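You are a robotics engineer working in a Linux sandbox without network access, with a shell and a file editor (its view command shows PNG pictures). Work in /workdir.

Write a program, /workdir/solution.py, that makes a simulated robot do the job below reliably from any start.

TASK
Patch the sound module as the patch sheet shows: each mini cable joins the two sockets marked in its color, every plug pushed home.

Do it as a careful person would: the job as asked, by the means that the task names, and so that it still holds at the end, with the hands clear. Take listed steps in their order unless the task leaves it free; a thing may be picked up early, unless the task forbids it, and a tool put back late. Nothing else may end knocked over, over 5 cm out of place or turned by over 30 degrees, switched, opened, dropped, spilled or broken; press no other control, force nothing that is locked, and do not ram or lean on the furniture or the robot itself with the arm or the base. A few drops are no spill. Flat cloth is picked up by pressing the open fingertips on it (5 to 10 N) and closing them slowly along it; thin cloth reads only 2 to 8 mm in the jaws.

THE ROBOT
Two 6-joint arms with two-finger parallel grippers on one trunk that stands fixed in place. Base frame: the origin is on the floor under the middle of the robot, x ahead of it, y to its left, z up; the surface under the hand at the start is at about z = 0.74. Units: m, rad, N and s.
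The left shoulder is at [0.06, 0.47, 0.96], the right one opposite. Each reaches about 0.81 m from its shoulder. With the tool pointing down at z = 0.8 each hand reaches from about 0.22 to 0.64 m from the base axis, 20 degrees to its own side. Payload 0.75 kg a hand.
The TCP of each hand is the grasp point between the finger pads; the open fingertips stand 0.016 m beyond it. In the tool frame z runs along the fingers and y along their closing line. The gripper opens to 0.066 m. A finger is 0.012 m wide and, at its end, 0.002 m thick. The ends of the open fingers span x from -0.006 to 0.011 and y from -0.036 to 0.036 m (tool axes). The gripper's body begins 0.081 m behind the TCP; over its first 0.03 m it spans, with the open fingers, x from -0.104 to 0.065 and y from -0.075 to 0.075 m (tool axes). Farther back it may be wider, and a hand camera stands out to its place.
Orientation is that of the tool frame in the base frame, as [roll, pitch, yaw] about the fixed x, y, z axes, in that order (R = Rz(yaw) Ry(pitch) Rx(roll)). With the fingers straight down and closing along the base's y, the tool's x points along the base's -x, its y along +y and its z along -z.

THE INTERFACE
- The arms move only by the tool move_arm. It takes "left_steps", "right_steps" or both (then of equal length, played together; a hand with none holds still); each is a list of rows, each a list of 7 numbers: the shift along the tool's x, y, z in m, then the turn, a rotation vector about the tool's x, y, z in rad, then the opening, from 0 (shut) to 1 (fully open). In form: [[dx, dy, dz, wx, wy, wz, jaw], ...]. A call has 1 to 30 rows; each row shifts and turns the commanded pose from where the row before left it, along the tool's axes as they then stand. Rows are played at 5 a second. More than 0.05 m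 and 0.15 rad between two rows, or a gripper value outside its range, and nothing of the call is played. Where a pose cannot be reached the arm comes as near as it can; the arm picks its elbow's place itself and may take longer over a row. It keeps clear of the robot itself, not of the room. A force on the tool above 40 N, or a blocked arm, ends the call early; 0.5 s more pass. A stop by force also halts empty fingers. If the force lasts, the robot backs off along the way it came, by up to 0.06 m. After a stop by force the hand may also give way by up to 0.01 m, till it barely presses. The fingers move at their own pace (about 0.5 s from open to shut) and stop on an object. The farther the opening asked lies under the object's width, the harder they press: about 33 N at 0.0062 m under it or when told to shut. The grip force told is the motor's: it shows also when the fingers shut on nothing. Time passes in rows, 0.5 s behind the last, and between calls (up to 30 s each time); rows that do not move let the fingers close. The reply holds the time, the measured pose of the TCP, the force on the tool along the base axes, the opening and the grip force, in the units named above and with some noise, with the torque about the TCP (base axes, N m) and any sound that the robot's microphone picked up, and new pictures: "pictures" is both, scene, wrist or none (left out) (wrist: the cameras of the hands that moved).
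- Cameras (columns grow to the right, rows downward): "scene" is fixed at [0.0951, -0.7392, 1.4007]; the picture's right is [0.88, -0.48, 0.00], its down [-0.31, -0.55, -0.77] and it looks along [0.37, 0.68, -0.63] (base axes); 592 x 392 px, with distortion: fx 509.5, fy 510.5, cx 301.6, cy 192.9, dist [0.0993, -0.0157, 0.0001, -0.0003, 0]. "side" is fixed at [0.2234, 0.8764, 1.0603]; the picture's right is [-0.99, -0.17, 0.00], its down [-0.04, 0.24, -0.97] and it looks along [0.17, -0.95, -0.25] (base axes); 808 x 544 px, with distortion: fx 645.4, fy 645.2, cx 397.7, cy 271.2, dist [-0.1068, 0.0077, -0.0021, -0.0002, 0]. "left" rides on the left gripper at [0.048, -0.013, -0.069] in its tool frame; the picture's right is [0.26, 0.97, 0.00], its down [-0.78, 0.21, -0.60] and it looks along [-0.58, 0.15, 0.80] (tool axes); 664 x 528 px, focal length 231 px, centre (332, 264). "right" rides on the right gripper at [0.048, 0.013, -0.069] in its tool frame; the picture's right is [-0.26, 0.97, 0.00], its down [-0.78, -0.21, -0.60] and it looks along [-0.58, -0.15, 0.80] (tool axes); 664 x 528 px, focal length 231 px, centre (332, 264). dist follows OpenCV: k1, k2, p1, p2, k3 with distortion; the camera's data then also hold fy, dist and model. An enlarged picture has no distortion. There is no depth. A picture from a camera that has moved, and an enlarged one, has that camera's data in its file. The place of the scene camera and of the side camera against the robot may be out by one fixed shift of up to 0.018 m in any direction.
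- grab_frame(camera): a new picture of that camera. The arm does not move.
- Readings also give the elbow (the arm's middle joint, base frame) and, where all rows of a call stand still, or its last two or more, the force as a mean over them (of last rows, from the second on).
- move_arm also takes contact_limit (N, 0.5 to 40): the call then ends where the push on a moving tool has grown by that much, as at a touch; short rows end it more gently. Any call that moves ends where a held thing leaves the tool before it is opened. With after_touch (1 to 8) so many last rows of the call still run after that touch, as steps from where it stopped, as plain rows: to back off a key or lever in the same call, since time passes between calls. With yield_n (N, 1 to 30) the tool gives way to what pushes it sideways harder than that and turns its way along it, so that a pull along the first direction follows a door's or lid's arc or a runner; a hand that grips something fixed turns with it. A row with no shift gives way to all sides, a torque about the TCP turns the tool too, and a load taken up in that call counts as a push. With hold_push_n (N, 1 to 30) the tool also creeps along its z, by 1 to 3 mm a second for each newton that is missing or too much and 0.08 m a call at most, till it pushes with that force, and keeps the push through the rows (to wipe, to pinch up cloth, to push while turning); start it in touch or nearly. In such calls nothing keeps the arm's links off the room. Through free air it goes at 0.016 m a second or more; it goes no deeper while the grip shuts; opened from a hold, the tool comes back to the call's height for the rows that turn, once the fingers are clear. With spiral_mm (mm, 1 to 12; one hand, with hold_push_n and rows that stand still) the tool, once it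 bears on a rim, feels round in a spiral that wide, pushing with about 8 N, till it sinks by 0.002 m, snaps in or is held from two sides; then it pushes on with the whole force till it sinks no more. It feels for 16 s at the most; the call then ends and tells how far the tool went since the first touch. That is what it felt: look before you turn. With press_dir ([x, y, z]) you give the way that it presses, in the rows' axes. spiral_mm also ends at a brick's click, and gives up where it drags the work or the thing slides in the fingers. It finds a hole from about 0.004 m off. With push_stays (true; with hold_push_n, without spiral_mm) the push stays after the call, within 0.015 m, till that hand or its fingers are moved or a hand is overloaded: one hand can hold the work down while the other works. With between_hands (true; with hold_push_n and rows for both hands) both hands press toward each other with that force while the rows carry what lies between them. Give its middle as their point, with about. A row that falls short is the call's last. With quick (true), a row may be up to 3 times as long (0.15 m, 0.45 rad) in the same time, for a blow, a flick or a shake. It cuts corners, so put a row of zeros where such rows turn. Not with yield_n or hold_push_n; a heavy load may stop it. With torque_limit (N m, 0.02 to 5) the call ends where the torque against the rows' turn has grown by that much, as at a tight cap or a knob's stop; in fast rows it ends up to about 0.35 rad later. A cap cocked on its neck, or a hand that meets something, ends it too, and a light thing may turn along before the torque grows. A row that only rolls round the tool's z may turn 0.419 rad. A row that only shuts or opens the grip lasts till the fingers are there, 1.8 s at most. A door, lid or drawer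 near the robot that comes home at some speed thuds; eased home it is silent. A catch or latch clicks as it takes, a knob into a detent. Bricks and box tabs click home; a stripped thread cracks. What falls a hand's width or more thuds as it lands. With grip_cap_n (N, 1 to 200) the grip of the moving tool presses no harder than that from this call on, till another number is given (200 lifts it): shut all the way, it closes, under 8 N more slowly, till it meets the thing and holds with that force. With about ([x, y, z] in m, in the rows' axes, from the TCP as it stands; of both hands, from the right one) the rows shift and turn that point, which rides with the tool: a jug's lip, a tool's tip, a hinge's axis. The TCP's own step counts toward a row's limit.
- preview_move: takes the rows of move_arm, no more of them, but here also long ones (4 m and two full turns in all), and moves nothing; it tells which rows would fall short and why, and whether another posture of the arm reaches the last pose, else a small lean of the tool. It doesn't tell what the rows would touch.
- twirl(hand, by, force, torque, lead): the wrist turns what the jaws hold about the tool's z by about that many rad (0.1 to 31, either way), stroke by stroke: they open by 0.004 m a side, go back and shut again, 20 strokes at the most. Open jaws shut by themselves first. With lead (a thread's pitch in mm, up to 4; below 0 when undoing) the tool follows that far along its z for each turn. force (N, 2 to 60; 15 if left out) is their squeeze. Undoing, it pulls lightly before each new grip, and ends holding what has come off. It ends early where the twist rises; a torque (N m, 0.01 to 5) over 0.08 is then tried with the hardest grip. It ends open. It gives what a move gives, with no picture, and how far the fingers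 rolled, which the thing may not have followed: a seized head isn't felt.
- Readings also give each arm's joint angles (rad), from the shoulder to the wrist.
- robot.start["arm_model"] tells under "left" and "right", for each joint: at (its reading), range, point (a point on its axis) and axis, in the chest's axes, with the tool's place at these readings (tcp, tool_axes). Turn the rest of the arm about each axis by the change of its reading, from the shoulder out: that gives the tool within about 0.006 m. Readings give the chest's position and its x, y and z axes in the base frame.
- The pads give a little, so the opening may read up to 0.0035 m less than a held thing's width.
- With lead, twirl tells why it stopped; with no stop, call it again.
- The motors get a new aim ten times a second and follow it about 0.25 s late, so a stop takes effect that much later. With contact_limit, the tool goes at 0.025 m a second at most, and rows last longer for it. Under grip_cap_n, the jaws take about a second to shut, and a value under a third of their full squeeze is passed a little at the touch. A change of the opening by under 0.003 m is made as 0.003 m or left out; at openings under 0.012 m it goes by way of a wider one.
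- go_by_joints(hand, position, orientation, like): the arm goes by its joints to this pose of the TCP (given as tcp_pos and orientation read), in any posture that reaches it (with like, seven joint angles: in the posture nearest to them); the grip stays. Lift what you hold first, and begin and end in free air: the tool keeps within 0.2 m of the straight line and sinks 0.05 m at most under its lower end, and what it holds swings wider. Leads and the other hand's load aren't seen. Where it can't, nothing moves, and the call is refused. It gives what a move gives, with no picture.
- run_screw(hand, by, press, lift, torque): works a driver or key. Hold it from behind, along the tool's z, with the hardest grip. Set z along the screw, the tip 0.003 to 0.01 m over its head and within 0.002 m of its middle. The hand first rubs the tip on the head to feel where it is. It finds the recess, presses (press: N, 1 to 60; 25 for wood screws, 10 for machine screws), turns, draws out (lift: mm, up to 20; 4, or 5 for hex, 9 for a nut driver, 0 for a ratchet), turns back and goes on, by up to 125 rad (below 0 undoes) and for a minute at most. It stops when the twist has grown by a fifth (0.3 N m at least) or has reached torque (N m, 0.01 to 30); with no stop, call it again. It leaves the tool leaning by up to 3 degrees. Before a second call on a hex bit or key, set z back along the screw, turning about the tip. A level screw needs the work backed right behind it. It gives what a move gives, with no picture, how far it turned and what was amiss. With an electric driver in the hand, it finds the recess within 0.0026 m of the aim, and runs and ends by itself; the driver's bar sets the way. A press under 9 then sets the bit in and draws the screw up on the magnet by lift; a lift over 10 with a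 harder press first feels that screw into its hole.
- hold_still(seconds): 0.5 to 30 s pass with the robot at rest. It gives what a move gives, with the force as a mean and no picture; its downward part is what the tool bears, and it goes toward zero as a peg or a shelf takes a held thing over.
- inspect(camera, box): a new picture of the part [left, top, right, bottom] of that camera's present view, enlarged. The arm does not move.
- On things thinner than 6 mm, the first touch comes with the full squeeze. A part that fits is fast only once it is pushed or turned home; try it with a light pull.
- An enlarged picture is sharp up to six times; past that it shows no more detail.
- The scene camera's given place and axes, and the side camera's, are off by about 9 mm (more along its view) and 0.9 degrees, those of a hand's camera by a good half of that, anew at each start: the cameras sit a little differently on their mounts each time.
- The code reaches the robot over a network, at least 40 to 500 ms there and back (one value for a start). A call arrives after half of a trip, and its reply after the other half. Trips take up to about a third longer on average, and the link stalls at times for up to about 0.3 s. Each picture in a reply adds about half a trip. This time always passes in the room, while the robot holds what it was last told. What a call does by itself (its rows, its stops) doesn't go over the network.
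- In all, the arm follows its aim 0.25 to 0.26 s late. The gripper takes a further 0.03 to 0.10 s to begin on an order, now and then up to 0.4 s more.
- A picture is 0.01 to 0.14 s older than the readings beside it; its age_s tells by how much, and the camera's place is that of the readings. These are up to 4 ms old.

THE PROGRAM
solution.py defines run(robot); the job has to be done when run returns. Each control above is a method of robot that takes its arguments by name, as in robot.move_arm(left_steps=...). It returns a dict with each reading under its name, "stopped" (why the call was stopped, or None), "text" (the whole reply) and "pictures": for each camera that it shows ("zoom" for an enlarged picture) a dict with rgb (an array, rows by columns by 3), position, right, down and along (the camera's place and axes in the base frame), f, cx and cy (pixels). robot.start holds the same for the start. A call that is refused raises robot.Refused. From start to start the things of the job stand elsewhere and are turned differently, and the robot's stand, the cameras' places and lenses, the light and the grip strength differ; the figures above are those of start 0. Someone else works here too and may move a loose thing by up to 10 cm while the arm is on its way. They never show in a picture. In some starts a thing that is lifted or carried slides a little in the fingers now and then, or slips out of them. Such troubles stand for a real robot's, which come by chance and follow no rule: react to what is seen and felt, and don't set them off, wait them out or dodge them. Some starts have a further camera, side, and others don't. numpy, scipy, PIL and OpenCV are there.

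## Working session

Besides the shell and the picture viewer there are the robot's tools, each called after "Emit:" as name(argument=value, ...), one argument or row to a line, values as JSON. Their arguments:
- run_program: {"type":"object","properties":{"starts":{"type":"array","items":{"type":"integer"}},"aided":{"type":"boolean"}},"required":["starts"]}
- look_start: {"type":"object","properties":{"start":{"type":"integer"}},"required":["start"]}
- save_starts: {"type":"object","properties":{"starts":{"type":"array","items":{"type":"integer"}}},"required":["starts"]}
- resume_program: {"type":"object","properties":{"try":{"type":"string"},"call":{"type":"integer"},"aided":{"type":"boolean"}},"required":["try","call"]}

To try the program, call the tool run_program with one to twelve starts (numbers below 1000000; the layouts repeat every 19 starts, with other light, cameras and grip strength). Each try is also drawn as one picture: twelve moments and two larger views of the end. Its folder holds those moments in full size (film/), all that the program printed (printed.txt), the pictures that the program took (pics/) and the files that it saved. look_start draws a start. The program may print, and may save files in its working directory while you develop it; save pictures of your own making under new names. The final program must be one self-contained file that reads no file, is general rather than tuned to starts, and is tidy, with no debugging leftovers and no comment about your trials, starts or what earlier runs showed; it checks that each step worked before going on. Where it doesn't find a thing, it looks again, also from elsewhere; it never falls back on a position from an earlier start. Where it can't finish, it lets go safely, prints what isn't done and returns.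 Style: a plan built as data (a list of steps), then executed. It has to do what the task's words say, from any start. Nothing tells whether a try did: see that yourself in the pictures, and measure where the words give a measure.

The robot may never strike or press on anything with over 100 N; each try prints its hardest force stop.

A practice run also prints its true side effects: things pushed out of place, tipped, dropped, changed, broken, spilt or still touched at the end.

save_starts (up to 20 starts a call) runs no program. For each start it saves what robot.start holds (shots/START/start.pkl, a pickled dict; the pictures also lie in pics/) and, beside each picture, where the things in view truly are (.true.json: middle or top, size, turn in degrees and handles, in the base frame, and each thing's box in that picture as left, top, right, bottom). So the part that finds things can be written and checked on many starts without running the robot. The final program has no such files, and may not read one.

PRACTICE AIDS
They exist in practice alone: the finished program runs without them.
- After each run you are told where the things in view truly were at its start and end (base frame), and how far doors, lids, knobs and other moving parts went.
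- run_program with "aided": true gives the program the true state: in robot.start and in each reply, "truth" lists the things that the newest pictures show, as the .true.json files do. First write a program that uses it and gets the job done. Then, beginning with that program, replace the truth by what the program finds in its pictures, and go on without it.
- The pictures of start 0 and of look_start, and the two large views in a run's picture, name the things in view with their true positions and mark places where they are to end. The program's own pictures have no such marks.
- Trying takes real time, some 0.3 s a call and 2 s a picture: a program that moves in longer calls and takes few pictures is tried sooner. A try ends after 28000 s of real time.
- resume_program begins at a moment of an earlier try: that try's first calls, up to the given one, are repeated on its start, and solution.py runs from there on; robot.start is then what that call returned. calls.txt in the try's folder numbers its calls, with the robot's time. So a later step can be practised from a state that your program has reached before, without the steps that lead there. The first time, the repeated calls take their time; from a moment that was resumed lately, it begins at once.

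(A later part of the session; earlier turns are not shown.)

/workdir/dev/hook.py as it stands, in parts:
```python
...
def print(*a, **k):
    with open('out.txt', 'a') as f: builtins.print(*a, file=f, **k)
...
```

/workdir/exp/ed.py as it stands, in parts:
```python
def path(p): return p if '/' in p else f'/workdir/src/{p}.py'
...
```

Emit:
run_program(
  starts=[84,85,86,87,88,89,90,91,92,93,94,95],
)

```text
start 84: the program ran to its end; ended at 1421 s after 797 calls; force stops 5, the hardest at 61 N; side effects: none; picture: runs/040_start84/film.png
truly, at the start (base frame, m): yellow mini cable middle [0.422, 0.287, 0.742]; yellow mini plug middle [0.325, 0.303, 0.745], turned -88.0 degrees; yellow mini plug middle [0.326, 0.266, 0.745], turned -88.0 degrees; green mini cable middle [0.522, 0.159, 0.742]; green mini plug middle [0.426, 0.134, 0.745], turned -65.0 degrees; green mini plug middle [0.442, 0.1, 0.745], turned -65.0 degrees; red mini cable middle [0.465, -0.386, 0.744]; red mini plug middle [0.367, -0.377, 0.746], turned -86.0 degrees; red mini plug middle [0.369, -0.413, 0.745], turned -83.0 degrees; purple mini cable middle [0.42, 0.204, 0.742]; purple mini plug middle [0.322, 0.222, 0.745], turned -89.0 degrees; purple mini plug middle [0.323, 0.184, 0.745], turned -89.0 degrees; blue mini cable middle [0.403, -0.339, 0.742]; blue mini plug middle [0.312, -0.298, 0.745], turned -103.0 degrees; blue mini plug middle [0.304, -0.335, 0.745], turned -103.0 degrees; orange mini cable middle [0.371, -0.434, 0.742]
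truly, at the end (base frame, m): yellow mini cable middle [0.432, -0.056, 0.857]; yellow mini plug middle [0.398, -0.132, 0.796], turned -141.0 degrees; yellow mini plug middle [0.395, 0.009, 0.796], turned 84.0 degrees; green mini cable middle [0.36, -0.041, 0.823]; green mini plug middle [0.396, -0.038, 0.796], turned 115.0 degrees; green mini plug middle [0.397, -0.085, 0.796], turned -143.0 degrees; red mini cable middle [0.389, -0.144, 0.822]; red mini plug middle [0.444, -0.178, 0.797], turned -67.0 degrees; red mini plug middle [0.353, -0.133, 0.796], turned -73.0 degrees; purple mini cable middle [0.397, -0.097, 0.849]; purple mini plug middle [0.399, -0.179, 0.796], turned -61.0 degrees; purple mini plug middle [0.351, -0.039, 0.796], turned 106.0 degrees; blue mini cable middle [0.431, -0.162, 0.817]; blue mini plug middle [0.354, -0.18, 0.796], turned -77.0 degrees; blue mini plug middle [0.445, -0.225, 0.796], turned -31.0 degrees; orange mini cable middle [0.347, -0.167, 0.844]
yellow: the left hand pushes the yellow plug away
yellow: the left hand did not get the yellow plug alone

start 85: the program ran to its end; ended at 953 s after 622 calls; force stops 0; side effects: none; picture: runs/040_start85/film.png
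truly, at the start (base frame, m): yellow mini cable middle [0.423, 0.444, 0.742]; yellow mini plug middle [0.333, 0.486, 0.745], turned -104.0 degrees; yellow mini plug middle [0.324, 0.449, 0.745], turned -104.0 degrees; green mini cable middle [0.472, 0.309, 0.742]; green mini plug middle [0.42, 0.341, 0.745], turned -98.0 degrees; green mini plug middle [0.415, 0.303, 0.745], turned -98.0 degrees; red mini cable middle [0.448, -0.209, 0.742]; red mini plug middle [0.354, -0.18, 0.745], turned -96.0 degrees; red mini plug middle [0.35, -0.217, 0.745], turned -96.0 degrees; purple mini cable middle [0.317, 0.361, 0.742]; purple mini plug middle [0.224, 0.395, 0.745], turned -99.0 degrees; purple mini plug middle [0.218, 0.358, 0.745], turned -99.0 degrees; blue mini cable middle [0.403, -0.1, 0.742]; blue mini plug middle [0.305, -0.08, 0.745], turned -90.0 degrees; blue mini plug middle [0.305, -0.118, 0.745], turned -91.0 degrees; orange mini cable middle [0.517, -0.293, 0.742]
truly, at the end (base frame, m): yellow mini cable middle [0.29, 0.142, 0.812]; yellow mini plug middle [0.323, 0.081, 0.796], turned -37.0 degrees; yellow mini plug middle [0.326, 0.222, 0.796], turned 170.0 degrees; green mini cable middle [0.334, 0.135, 0.839]; green mini plug middle [0.325, 0.175, 0.796], turned -178.0 degrees; green mini plug middle [0.324, 0.128, 0.797], turned -90.0 degrees; red mini cable middle [0.354, 0.086, 0.87]; red mini plug middle [0.278, 0.082, 0.796], turned -57.0 degrees; red mini plug middle [0.367, 0.033, 0.796], turned -64.0 degrees; purple mini cable middle [0.327, 0.119, 0.853]; purple mini plug middle [0.28, 0.176, 0.796], turned -165.0 degrees; purple mini plug middle [0.322, 0.034, 0.796], turned -125.0 degrees; blue mini cable middle [0.352, 0.047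, 0.812]; blue mini plug middle [0.277, 0.035, 0.796], turned -110.0 degrees; blue mini plug middle [0.366, -0.014, 0.796], turned -19.0 degrees; orange mini cable middle [0.326, 0.074, 0.874]
green: the right hand pushes the green plug away
green: the right hand pushes the green plug away
purple: the purple plug is not in its socket

start 86: the program ran to its end; ended at 769 s after 524 calls; force stops 1, the hardest at 48 N; side effects: none; picture: runs/040_start86/film.png
truly, at the start (base frame, m): yellow mini cable middle [0.472, 0.442, 0.742]; yellow mini plug middle [0.382, 0.482, 0.745], turned -103.0 degrees; yellow mini plug middle [0.373, 0.445, 0.745], turned -103.0 degrees; green mini cable middle [0.329, 0.203, 0.786]; green mini plug middle [0.257, 0.231, 0.745], turned -96.0 degrees; green mini plug middle [0.253, 0.193, 0.745], turned -96.0 degrees; red mini cable middle [0.539, -0.167, 0.742]; red mini plug middle [0.438, -0.174, 0.745], turned -64.0 degrees; red mini plug middle [0.454, -0.208, 0.745], turned -64.0 degrees; purple mini cable middle [0.551, 0.398, 0.744]; purple mini plug middle [0.453, 0.411, 0.746], turned -87.0 degrees; purple mini plug middle [0.455, 0.372, 0.745], turned -87.0 degrees; blue mini cable middle [0.375, -0.08, 0.742]; blue mini plug middle [0.276, -0.103, 0.745], turned -54.0 degrees; blue mini plug middle [0.298, -0.134, 0.745], turned -54.0 degrees; orange mini cable middle [0.451, -0.241, 0.742]
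truly, at the end (base frame, m): yellow mini cable middle [0.423, 0.14, 0.822]; yellow mini plug middle [0.423, 0.081, 0.796], turned -134.0 degrees; yellow mini plug middle [0.428, 0.222, 0.797], turned -154.0 degrees; green mini cable middle [0.473, 0.174, 0.839]; green mini plug middle [0.426, 0.175, 0.796], turned -88.0 degrees; green mini plug middle [0.425, 0.128, 0.796], turned -69.0 degrees; red mini cable middle [0.422, 0.091, 0.843]; red mini plug middle [0.467, 0.033, 0.796], turned -76.0 degrees; red mini plug middle [0.378, 0.083, 0.796], turned -46.0 degrees; purple mini cable middle [0.431, 0.115, 0.875]; purple mini plug middle [0.381, 0.177, 0.796], turned -70.0 degrees; purple mini plug middle [0.422, 0.034, 0.796], turned 179.0 degrees; blue mini cable middle [0.453, 0.044, 0.863]; blue mini plug middle [0.377, 0.036, 0.796], turned -38.0 degrees; blue mini plug middle [0.465, -0.014, 0.796], turned -21.0 degrees; orange mini cable middle [0.427, 0.072, 0.874]

start 87: the program ran to its end; ended at 1006 s after 560 calls; force stops 0; side effects: none; picture: runs/040_start87/film.png
truly, at the start (base frame, m): yellow mini cable middle [0.345, 0.387, 0.742]; yellow mini plug middle [0.247, 0.404, 0.745], turned -89.0 degrees; yellow mini plug middle [0.248, 0.366, 0.745], turned -89.0 degrees; green mini cable middle [0.32, 0.158, 0.742]; green mini plug middle [0.24, 0.189, 0.745], turned -124.0 degrees; green mini plug middle [0.219, 0.157, 0.745], turned -124.0 degrees; red mini cable middle [0.509, -0.336, 0.742]; red mini plug middle [0.412, -0.321, 0.745], turned -88.0 degrees; red mini plug middle [0.413, -0.359, 0.745], turned -88.0 degrees; purple mini cable middle [0.439, 0.244, 0.742]; purple mini plug middle [0.357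, 0.293, 0.745], turned -118.0 degrees; purple mini plug middle [0.339, 0.26, 0.745], turned -118.0 degrees; blue mini cable middle [0.352, -0.259, 0.742]; blue mini plug middle [0.263, -0.214, 0.745], turned -106.0 degrees; blue mini plug middle [0.253, -0.25, 0.745], turned -106.0 degrees; orange mini cable middle [0.37, -0.4, 0.742]
truly, at the end (base frame, m): yellow mini cable middle [0.403, 0.03, 0.871]; yellow mini plug middle [0.369, 0.107, 0.796], turned -157.0 degrees; yellow mini plug middle [0.372, -0.034, 0.796], turned -162.0 degrees; green mini cable middle [0.415, 0.06, 0.824]; green mini plug middle [0.37, 0.06, 0.796], turned -108.0 degrees; green mini plug middle [0.371, 0.013, 0.796], turned -58.0 degrees; red mini cable middle [0.399, -0.03, 0.875]; red mini plug middle [0.327, -0.035, 0.796], turned 0.0 degrees; red mini plug middle [0.418, -0.08, 0.796], turned -66.0 degrees; purple mini cable middle [0.376, -0.002, 0.874]; purple mini plug middle [0.325, 0.059, 0.796], turned -137.0 degrees; purple mini plug middle [0.373, -0.081, 0.796], turned -86.0 degrees; blue mini cable middle [0.392, -0.067, 0.871]; blue mini plug middle [0.328, -0.082, 0.796], turned -33.0 degrees; blue mini plug middle [0.42, -0.127, 0.796], turned -13.0 degrees; orange mini cable middle [0.337, -0.051, 0.82]

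start 88: the program ran to its end; ended at 948 s after 623 calls; force stops 1, the hardest at 44 N; side effects: none; picture: runs/040_start88/film.png
truly, at the start (base frame, m): yellow mini cable middle [0.452, 0.273, 0.742]; yellow mini plug middle [0.356, 0.298, 0.745], turned -93.0 degrees; yellow mini plug middle [0.354, 0.26, 0.745], turned -93.0 degrees; green mini cable middle [0.566, 0.117, 0.742]; green mini plug middle [0.471, 0.143, 0.745], turned -94.0 degrees; green mini plug middle [0.468, 0.105, 0.745], turned -94.0 degrees; red mini cable middle [0.653, -0.38, 0.742]; red mini plug middle [0.555, -0.373, 0.745], turned -83.0 degrees; red mini plug middle [0.559, -0.411, 0.745], turned -83.0 degrees; purple mini cable middle [0.555, 0.244, 0.742]; purple mini plug middle [0.458, 0.22, 0.745], turned -65.0 degrees; purple mini plug middle [0.474, 0.185, 0.745], turned -65.0 degrees; blue mini cable middle [0.45, -0.31, 0.742]; blue mini plug middle [0.351, -0.295, 0.745], turned -87.0 degrees; blue mini plug middle [0.353, -0.333, 0.745], turned -87.0 degrees; orange mini cable middle [0.463, -0.421, 0.742]
truly, at the end (base frame, m): yellow mini cable middle [0.546, -0.06, 0.865]; yellow mini plug middle [0.513, 0.018, 0.796], turned -120.0 degrees; yellow mini plug middle [0.496, -0.122, 0.796], turned -163.0 degrees; green mini cable middle [0.553, -0.068, 0.859]; green mini plug middle [0.508, -0.029, 0.796], turned -127.0 degrees; green mini plug middle [0.502, -0.076, 0.796], turned -177.0 degrees; red mini cable middle [0.515, -0.114, 0.875]; red mini plug middle [0.452, -0.117, 0.796], turned 9.0 degrees; red mini plug middle [0.535, -0.174, 0.796], turned -82.0 degrees; purple mini cable middle [0.517, -0.092, 0.864]; purple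 mini plug middle [0.463, -0.024, 0.796], turned -124.0 degrees; purple mini plug middle [0.491, -0.169, 0.796], turned -51.0 degrees; blue mini cable middle [0.517, -0.15, 0.863]; blue mini plug middle [0.446, -0.163, 0.796], turned -42.0 degrees; blue mini plug middle [0.529, -0.221, 0.796], turned -44.0 degrees; orange mini cable middle [0.461, -0.133, 0.82]
yellow: the panel was lost from sight
orange: the orange plug is not where it was expected
orange: the module has moved
orange: the panel was lost from sight
orange: a move ended early (stopped in row 2 (right hand): the force on the tool passed its limit at 44 N (the readings are from after the stop); the commanded pose is now the measured one)

start 89: the program ran to its end; ended at 806 s after 526 calls; force stops 0; side effects: none; picture: runs/040_start89/film.png
truly, at the start (base frame, m): yellow mini cable middle [0.596, 0.455, 0.742]; yellow mini plug middle [0.498, 0.443, 0.745], turned -72.0 degrees; yellow mini plug middle [0.51, 0.407, 0.745], turned -72.0 degrees; green mini cable middle [0.473, 0.273, 0.742]; green mini plug middle [0.377, 0.3, 0.745], turned -94.0 degrees; green mini plug middle [0.374, 0.262, 0.745], turned -95.0 degrees; red mini cable middle [0.511, -0.224, 0.742]; red mini plug middle [0.413, -0.213, 0.745], turned -85.0 degrees; red mini plug middle [0.416, -0.251, 0.745], turned -85.0 degrees; purple mini cable middle [0.604, 0.355, 0.742]; purple mini plug middle [0.505, 0.366, 0.745], turned -85.0 degrees; purple mini plug middle [0.509, 0.328, 0.745], turned -85.0 degrees; blue mini cable middle [0.56, -0.156, 0.742]; blue mini plug middle [0.461, -0.142, 0.745], turned -87.0 degrees; blue mini plug middle [0.463, -0.18, 0.745], turned -87.0 degrees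; orange mini cable middle [0.553, -0.351, 0.742]
truly, at the end (base frame, m): yellow mini cable middle [0.533, 0.097, 0.859]; yellow mini plug middle [0.497, 0.174, 0.797], turned -116.0 degrees; yellow mini plug middle [0.477, 0.034, 0.796], turned -164.0 degrees; green mini cable middle [0.538, 0.096, 0.858]; green mini plug middle [0.49, 0.127, 0.796], turned -112.0 degrees; green mini plug middle [0.483, 0.081, 0.796], turned -152.0 degrees; red mini cable middle [0.51, 0.042, 0.864]; red mini plug middle [0.432, 0.041, 0.796], turned -23.0 degrees; red mini plug middle [0.514, -0.019, 0.796], turned -84.0 degrees; purple mini cable middle [0.491, 0.09, 0.863]; purple mini plug middle [0.445, 0.134, 0.796], turned -103.0 degrees; purple mini plug middle [0.47, -0.012, 0.796], turned 171.0 degrees; blue mini cable middle [0.495, -0.001, 0.868]; blue mini plug middle [0.425, -0.006, 0.796], turned -4.0 degrees; blue mini plug middle [0.508, -0.065, 0.796], turned -34.0 degrees; orange mini cable middle [0.439, 0.024, 0.819]
orange: a move ended early (stopped in row 10 (left hand): the arm was blocked; the commanded pose is now the measured one)

start 90: the program ran to its end; ended at 832 s after 538 calls; force stops 0; side effects: none; picture: runs/040_start90/film.png
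truly, at the start (base frame, m): yellow mini cable middle [0.628, 0.35, 0.742]; yellow mini plug middle [0.531, 0.331, 0.745], turned -68.0 degrees; yellow mini plug middle [0.545, 0.296, 0.745], turned -68.0 degrees; green mini cable middle [0.576, 0.158, 0.742]; green mini plug middle [0.488, 0.178, 0.745], turned -102.0 degrees; green mini plug middle [0.48, 0.141, 0.745], turned -102.0 degrees; red mini cable middle [0.466, -0.341, 0.742]; red mini plug middle [0.371, -0.312, 0.745], turned -96.0 degrees; red mini plug middle [0.367, -0.35, 0.745], turned -96.0 degrees; purple mini cable middle [0.492, 0.208, 0.742]; purple mini plug middle [0.395, 0.212, 0.745], turned -87.0 degrees; purple mini plug middle [0.397, 0.174, 0.745], turned -87.0 degrees; blue mini cable middle [0.557, -0.292, 0.742]; blue mini plug middle [0.461, -0.265, 0.745], turned -94.0 degrees; blue mini plug middle [0.458, -0.303, 0.745], turned -94.0 degrees; orange mini cable middle [0.602, -0.458, 0.742]
truly, at the end (base frame, m): yellow mini cable middle [0.477, -0.021, 0.822]; yellow mini plug middle [0.479, -0.08, 0.796], turned -141.0 degrees; yellow mini plug middle [0.478, 0.061, 0.796], turned -155.0 degrees; green mini cable middle [0.523, -0.019, 0.822]; green mini plug middle [0.479, -0.033, 0.796], turned -132.0 degrees; green mini plug middle [0.478, 0.014, 0.796], turned -101.0 degrees; red mini cable middle [0.506, -0.065, 0.863]; red mini plug middle [0.434, -0.08, 0.796], turned -38.0 degrees; red mini plug middle [0.524, -0.127, 0.796], turned -11.0 degrees; purple mini cable middle [0.493, -0.044, 0.868]; purple mini plug middle [0.433, 0.014, 0.796], turned -97.0 degrees; purple mini plug middle [0.479, -0.127, 0.796], turned -108.0 degrees; blue mini cable middle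 [0.498, -0.112, 0.87]; blue mini plug middle [0.434, -0.127, 0.796], turned -32.0 degrees; blue mini plug middle [0.524, -0.174, 0.796], turned -21.0 degrees; orange mini cable middle [0.492, -0.089, 0.867]
blue: the blue plug has shifted in the right hand

start 91: the program ran to its end; ended at 808 s after 564 calls; force stops 0; side effects: none; picture: runs/040_start91/film.png
truly, at the start (base frame, m): yellow mini cable middle [0.4, 0.426, 0.742]; yellow mini plug middle [0.301, 0.432, 0.745], turned -82.0 degrees; yellow mini plug middle [0.306, 0.395, 0.745], turned -82.0 degrees; green mini cable middle [0.488, 0.258, 0.742]; green mini plug middle [0.421, 0.29, 0.745], turned -127.0 degrees; green mini plug middle [0.398, 0.26, 0.745], turned -127.0 degrees; red mini cable middle [0.54, -0.212, 0.743]; red mini plug middle [0.442, -0.207, 0.746], turned -82.0 degrees; red mini plug middle [0.446, -0.245, 0.745], turned -82.0 degrees; purple mini cable middle [0.411, 0.324, 0.742]; purple mini plug middle [0.318, 0.349, 0.745], turned -100.0 degrees; purple mini plug middle [0.311, 0.312, 0.745], turned -100.0 degrees; blue mini cable middle [0.414, -0.196, 0.742]; blue mini plug middle [0.321, -0.162, 0.745], turned -99.0 degrees; blue mini plug middle [0.315, -0.199, 0.745], turned -99.0 degrees; orange mini cable middle [0.352, -0.328, 0.742]
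truly, at the end (base frame, m): yellow mini cable middle [0.427, 0.101, 0.872]; yellow mini plug middle [0.392, 0.175, 0.796], turned -110.0 degrees; yellow mini plug middle [0.389, 0.034, 0.796], turned -180.0 degrees; green mini cable middle [0.434, 0.118, 0.827]; green mini plug middle [0.39, 0.081, 0.796], turned -109.0 degrees; green mini plug middle [0.391, 0.128, 0.796], turned 57.0 degrees; red mini cable middle [0.383, 0.032, 0.822]; red mini plug middle [0.433, -0.014, 0.796], turned -55.0 degrees; red mini plug middle [0.344, 0.035, 0.796], turned -45.0 degrees; purple mini cable middle [0.403, 0.073, 0.869]; purple mini plug middle [0.346, 0.129, 0.796], turned -47.0 degrees; purple mini plug middle [0.388, -0.013, 0.796], turned -173.0 degrees; blue mini cable middle [0.42, -0.005, 0.867]; blue mini plug middle [0.343, -0.012, 0.796], turned -17.0 degrees; blue mini plug middle [0.432, -0.061, 0.796], turned -56.0 degrees; orange mini cable middle [0.405, 0.023, 0.867]
blue: the panel was not seen

start 92: the program ran to its end; ended at 1022 s after 587 calls; force stops 1, the hardest at 44 N; side effects: none; picture: runs/040_start92/film.png
truly, at the start (base frame, m): yellow mini cable middle [0.557, 0.347, 0.744]; yellow mini plug middle [0.46, 0.383, 0.746], turned -103.0 degrees; yellow mini plug middle [0.462, 0.345, 0.746], turned -101.0 degrees; green mini cable middle [0.427, 0.222, 0.742]; green mini plug middle [0.334, 0.259, 0.745], turned -97.0 degrees; green mini plug middle [0.33, 0.222, 0.745], turned -97.0 degrees; red mini cable middle [0.58, -0.282, 0.744]; red mini plug middle [0.475, -0.288, 0.745], turned -80.0 degrees; red mini plug middle [0.496, -0.324, 0.745], turned -79.0 degrees; purple mini cable middle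 [0.517, 0.294, 0.742]; purple mini plug middle [0.42, 0.287, 0.745], turned -75.0 degrees; purple mini plug middle [0.426, 0.253, 0.745], turned -74.0 degrees; blue mini cable middle [0.574, -0.246, 0.742]; blue mini plug middle [0.486, -0.208, 0.745], turned -101.0 degrees; blue mini plug middle [0.472, -0.242, 0.745], turned -103.0 degrees; orange mini cable middle [0.41, -0.327, 0.742]
truly, at the end (base frame, m): yellow mini cable middle [0.462, 0.034, 0.821]; yellow mini plug middle [0.473, -0.03, 0.796], turned -141.0 degrees; yellow mini plug middle [0.476, 0.112, 0.796], turned -176.0 degrees; green mini cable middle [0.515, 0.031, 0.873]; green mini plug middle [0.475, 0.065, 0.796], turned -120.0 degrees; green mini plug middle [0.474, 0.017, 0.796], turned -164.0 degrees; red mini cable middle [0.453, -0.039, 0.815]; red mini plug middle [0.516, -0.077, 0.796], turned -7.0 degrees; red mini plug middle [0.428, -0.028, 0.796], turned -14.0 degrees; purple mini cable middle [0.485, 0.003, 0.872]; purple mini plug middle [0.43, 0.066, 0.796], turned -122.0 degrees; purple mini plug middle [0.471, -0.076, 0.796], turned -97.0 degrees; blue mini cable middle [0.498, -0.065, 0.868]; blue mini plug middle [0.426, -0.075, 0.796], turned -34.0 degrees; blue mini plug middle [0.515, -0.125, 0.796], turned -32.0 degrees; orange mini cable middle [0.485, -0.041, 0.868]

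start 93: the program ran to its end; ended at 841 s after 604 calls; force stops 0; side effects: none; picture: runs/040_start93/film.png
truly, at the start (base frame, m): yellow mini cable middle [0.475, 0.471, 0.742]; yellow mini plug middle [0.378, 0.489, 0.745], turned -89.0 degrees; yellow mini plug middle [0.378, 0.451, 0.745], turned -89.0 degrees; green mini cable middle [0.386, 0.322, 0.742]; green mini plug middle [0.289, 0.341, 0.745], turned -89.0 degrees; green mini plug middle [0.29, 0.303, 0.745], turned -89.0 degrees; red mini cable middle [0.441, -0.199, 0.742]; red mini plug middle [0.344, -0.18, 0.745], turned -90.0 degrees; red mini plug middle [0.344, -0.218, 0.745], turned -90.0 degrees; purple mini cable middle [0.381, 0.384, 0.742]; purple mini plug middle [0.287, 0.416, 0.745], turned -98.0 degrees; purple mini plug middle [0.282, 0.378, 0.745], turned -98.0 degrees; blue mini cable middle [0.434, -0.076, 0.742]; blue mini plug middle [0.335, -0.1, 0.745], turned -55.0 degrees; blue mini plug middle [0.357, -0.131, 0.745], turned -55.0 degrees; orange mini cable middle [0.446, -0.283, 0.742]
truly, at the end (base frame, m): yellow mini cable middle [0.382, 0.157, 0.819]; yellow mini plug middle [0.419, 0.082, 0.796], turned -99.0 degrees; yellow mini plug middle [0.405, 0.223, 0.796], turned -173.0 degrees; green mini cable middle [0.463, 0.16, 0.858]; green mini plug middle [0.41, 0.176, 0.796], turned -102.0 degrees; green mini plug middle [0.414, 0.129, 0.796], turned -128.0 degrees; red mini cable middle [0.45, 0.095, 0.863]; red mini plug middle [0.374, 0.078, 0.796], turned 1.0 degrees; red mini plug middle [0.468, 0.04, 0.796], turned -71.0 degrees; purple mini cable middle [0.431, 0.128, 0.863]; purple mini plug middle [0.365, 0.171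, 0.796], turned -19.0 degrees; purple mini plug middle [0.424, 0.036, 0.796], turned -80.0 degrees; blue mini cable middle [0.455, 0.053, 0.856]; blue mini plug middle [0.379, 0.031, 0.796], turned -16.0 degrees; blue mini plug middle [0.473, -0.007, 0.796], turned -25.0 degrees; orange mini cable middle [0.433, 0.079, 0.864]
purple: the right hand pushes the purple plug away
purple: the purple plug is not in its socket

start 94: the program ran to its end; ended at 858 s after 560 calls; force stops 0; side effects: none; picture: runs/040_start94/film.png
truly, at the start (base frame, m): yellow mini cable middle [0.45, 0.267, 0.742]; yellow mini plug middle [0.355, 0.238, 0.745], turned -62.0 degrees; yellow mini plug middle [0.373, 0.204, 0.745], turned -62.0 degrees; green mini cable middle [0.593, 0.167, 0.744]; green mini plug middle [0.525, 0.203, 0.745], turned -99.0 degrees; green mini plug middle [0.519, 0.165, 0.745], turned -99.0 degrees; red mini cable middle [0.612, -0.326, 0.742]; red mini plug middle [0.514, -0.335, 0.745], turned -74.0 degrees; red mini plug middle [0.524, -0.371, 0.745], turned -74.0 degrees; purple mini cable middle [0.549, 0.248, 0.743]; purple mini plug middle [0.451, 0.26, 0.746], turned -86.0 degrees; purple mini plug middle [0.453, 0.222, 0.745], turned -85.0 degrees; blue mini cable middle [0.521, -0.229, 0.742]; blue mini plug middle [0.423, -0.252, 0.745], turned -57.0 degrees; blue mini plug middle [0.443, -0.283, 0.745], turned -57.0 degrees; orange mini cable middle [0.476, -0.478, 0.742]
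truly, at the end (base frame, m): yellow mini cable middle [0.517, -0.008, 0.855]; yellow mini plug middle [0.477, 0.071, 0.796], turned -167.0 degrees; yellow mini plug middle [0.468, -0.07, 0.796], turned -106.0 degrees; green mini cable middle [0.497, -0.003, 0.861]; green mini plug middle [0.474, 0.024, 0.796], turned -104.0 degrees; green mini plug middle [0.471, -0.023, 0.796], turned -158.0 degrees; red mini cable middle [0.447, -0.101, 0.811]; red mini plug middle [0.51, -0.12, 0.796], turned -6.0 degrees; red mini plug middle [0.423, -0.067, 0.796], turned -58.0 degrees; purple mini cable middle [0.493, -0.034, 0.856]; purple mini plug middle [0.429, 0.027, 0.796], turned -116.0 degrees; purple mini plug middle [0.465, -0.117, 0.796], turned -103.0 degrees; blue mini cable middle [0.486, -0.104, 0.87]; blue mini plug middle [0.42, -0.114, 0.796], turned -20.0 degrees; blue mini plug middle [0.507, -0.167, 0.796], turned -18.0 degrees; orange mini cable middle [0.479, -0.078, 0.868]
green: the right hand pushes the green plug away

start 95: the program ran to its end; ended at 783 s after 550 calls; force stops 0; side effects: none; picture: runs/040_start95/film.png
truly, at the start (base frame, m): yellow mini cable middle [0.493, 0.395, 0.742]; yellow mini plug middle [0.394, 0.391, 0.745], turned -76.0 degrees; yellow mini plug middle [0.403, 0.354, 0.745], turned -76.0 degrees; green mini cable middle [0.554, 0.212, 0.742]; green mini plug middle [0.501, 0.23, 0.745], turned -100.0 degrees; green mini plug middle [0.494, 0.192, 0.745], turned -100.0 degrees; red mini cable middle [0.402, -0.258, 0.747]; red mini plug middle [0.305, -0.271, 0.745], turned -70.0 degrees; red mini plug middle [0.318, -0.306, 0.745], turned -70.0 degrees; purple mini cable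 middle [0.44, 0.289, 0.742]; purple mini plug middle [0.345, 0.263, 0.745], turned -64.0 degrees; purple mini plug middle [0.361, 0.229, 0.745], turned -64.0 degrees; blue mini cable middle [0.491, -0.252, 0.742]; blue mini plug middle [0.406, -0.2, 0.745], turned -110.0 degrees; blue mini plug middle [0.393, -0.236, 0.745], turned -110.0 degrees; orange mini cable middle [0.488, -0.416, 0.742]
truly, at the end (base frame, m): yellow mini cable middle [0.496, 0.047, 0.872]; yellow mini plug middle [0.455, 0.117, 0.796], turned -97.0 degrees; yellow mini plug middle [0.464, -0.024, 0.796], turned -171.0 degrees; green mini cable middle [0.502, 0.053, 0.835]; green mini plug middle [0.458, 0.07, 0.796], turned -114.0 degrees; green mini plug middle [0.461, 0.023, 0.796], turned -17.0 degrees; red mini cable middle [0.489, -0.019, 0.872]; red mini plug middle [0.419, -0.027, 0.797], turned -43.0 degrees; red mini plug middle [0.512, -0.068, 0.796], turned -9.0 degrees; purple mini cable middle [0.474, 0.01, 0.871]; purple mini plug middle [0.413, 0.067, 0.796], turned -118.0 degrees; purple mini plug middle [0.467, -0.071, 0.796], turned -87.0 degrees; blue mini cable middle [0.492, -0.057, 0.869]; blue mini plug middle [0.422, -0.074, 0.796], turned -5.0 degrees; blue mini plug middle [0.515, -0.115, 0.796], turned -29.0 degrees; orange mini cable middle [0.471, -0.033, 0.874]
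green: the right hand did not get the green plug alone
```

```bash
cd /workdir; cp solution.py solution_040.py; ls runs/040_start84 runs/040_start84/film; ls runs/040_start84/pics | tail -8; ls runs/040_start84/pics | wc -l; cat exp/fin.py; for s in $(seq 84 95); do echo "== $s"; cat runs/040_start$s/printed.txt | cut -c1-150; done
```

```text
runs/040_start84:
calls.txt
film
film.png
pics
printed.txt
solution.py

runs/040_start84/film:
00_0s.png
01_60s.png
02_95s.png
03_152s.png
04_242s.png
05_334s.png
06_520s.png
07_682s.png
08_847s.png
09_1042s.png
10_1217s.png
11_1421s.png
850_zoom.json
850_zoom.png
852_zoom.json
852_zoom.png
857_zoom.json
857_zoom.png
858_zoom.json
858_zoom.png
640
from dv import *
# fin.py RUNPREFIX starts... : last look-over picture of each start
ims=[]
for s in sys.argv[2:]:
    run=f'{sys.argv[1]}_start{s}'; S=jshots(run); n=sorted(S)[-1]
    im=bgr(S[n]); h,w=im.shape[:2]; im=im[int(h*.12):int(h*.88),int(w*.1):int(w*.9)].copy(); text(im,f"{s} {n} {S[n]['cam']}"); ims.append(im)
mont(ims,3,600)
== 84
yellow: the left hand pushes the yellow plug away
yellow: the left hand did not get the yellow plug alone
== 85
green: the right hand pushes the green plug away
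green: the right hand pushes the green plug away
purple: the purple plug is not in its socket
== 86
== 87
== 88
yellow: the panel was lost from sight
orange: the orange plug is not where it was expected
orange: the module has moved
orange: the panel was lost from sight
orange: a move ended early (stopped in row 2 (right hand): the force on the tool passed its limit at 44 N (the readings are from after the stop); the 
== 89
orange: a move ended early (stopped in row 10 (left hand): the arm was blocked; the commanded pose is now the measured one)
== 90
blue: the blue plug has shifted in the right hand
== 91
blue: the panel was not seen
== 92
== 93
purple: the right hand pushes the purple plug away
purple: the purple plug is not in its socket
== 94
green: the right hand pushes the green plug away
== 95
green: the right hand did not get the green plug alone
```

```bash
cd /workdir; python3 - <<'E'
import cv2,glob,numpy as np,os
for part,starts in enumerate(((84,85,86,87),(88,89,90,91),(92,93,94,95))):
    rows=[]
    for s in starts:
        F=sorted(glob.glob(f'runs/040_start{s}/pics/*_zoom.png'),key=lambda f:int(os.path.basename(f).split('_')[0]))[-2:]
        ims=[]
        for f in F:
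            im=cv2.imread(f); h,w=im.shape[:2]; im=im[int(h*.14):int(h*.86),int(w*.08):int(w*.92)]
            im=cv2.resize(im,(800,545),interpolation=cv2.INTER_CUBIC); cv2.putText(im,f'{s} {os.path.basename(f)}',(5,22),0,.7,(0,0,0),4); cv2.putText(im,f'{s} {os.path.basename(f)}',(5,22),0,.7,(0,255,255),1); ims.append(im)
        rows.append(np.hstack(ims))
    cv2.imwrite(f'v/f{part}.png',np.vstack(rows))
print(cv2.imread(f).shape)
E
```

```text
(528, 664, 3)
```

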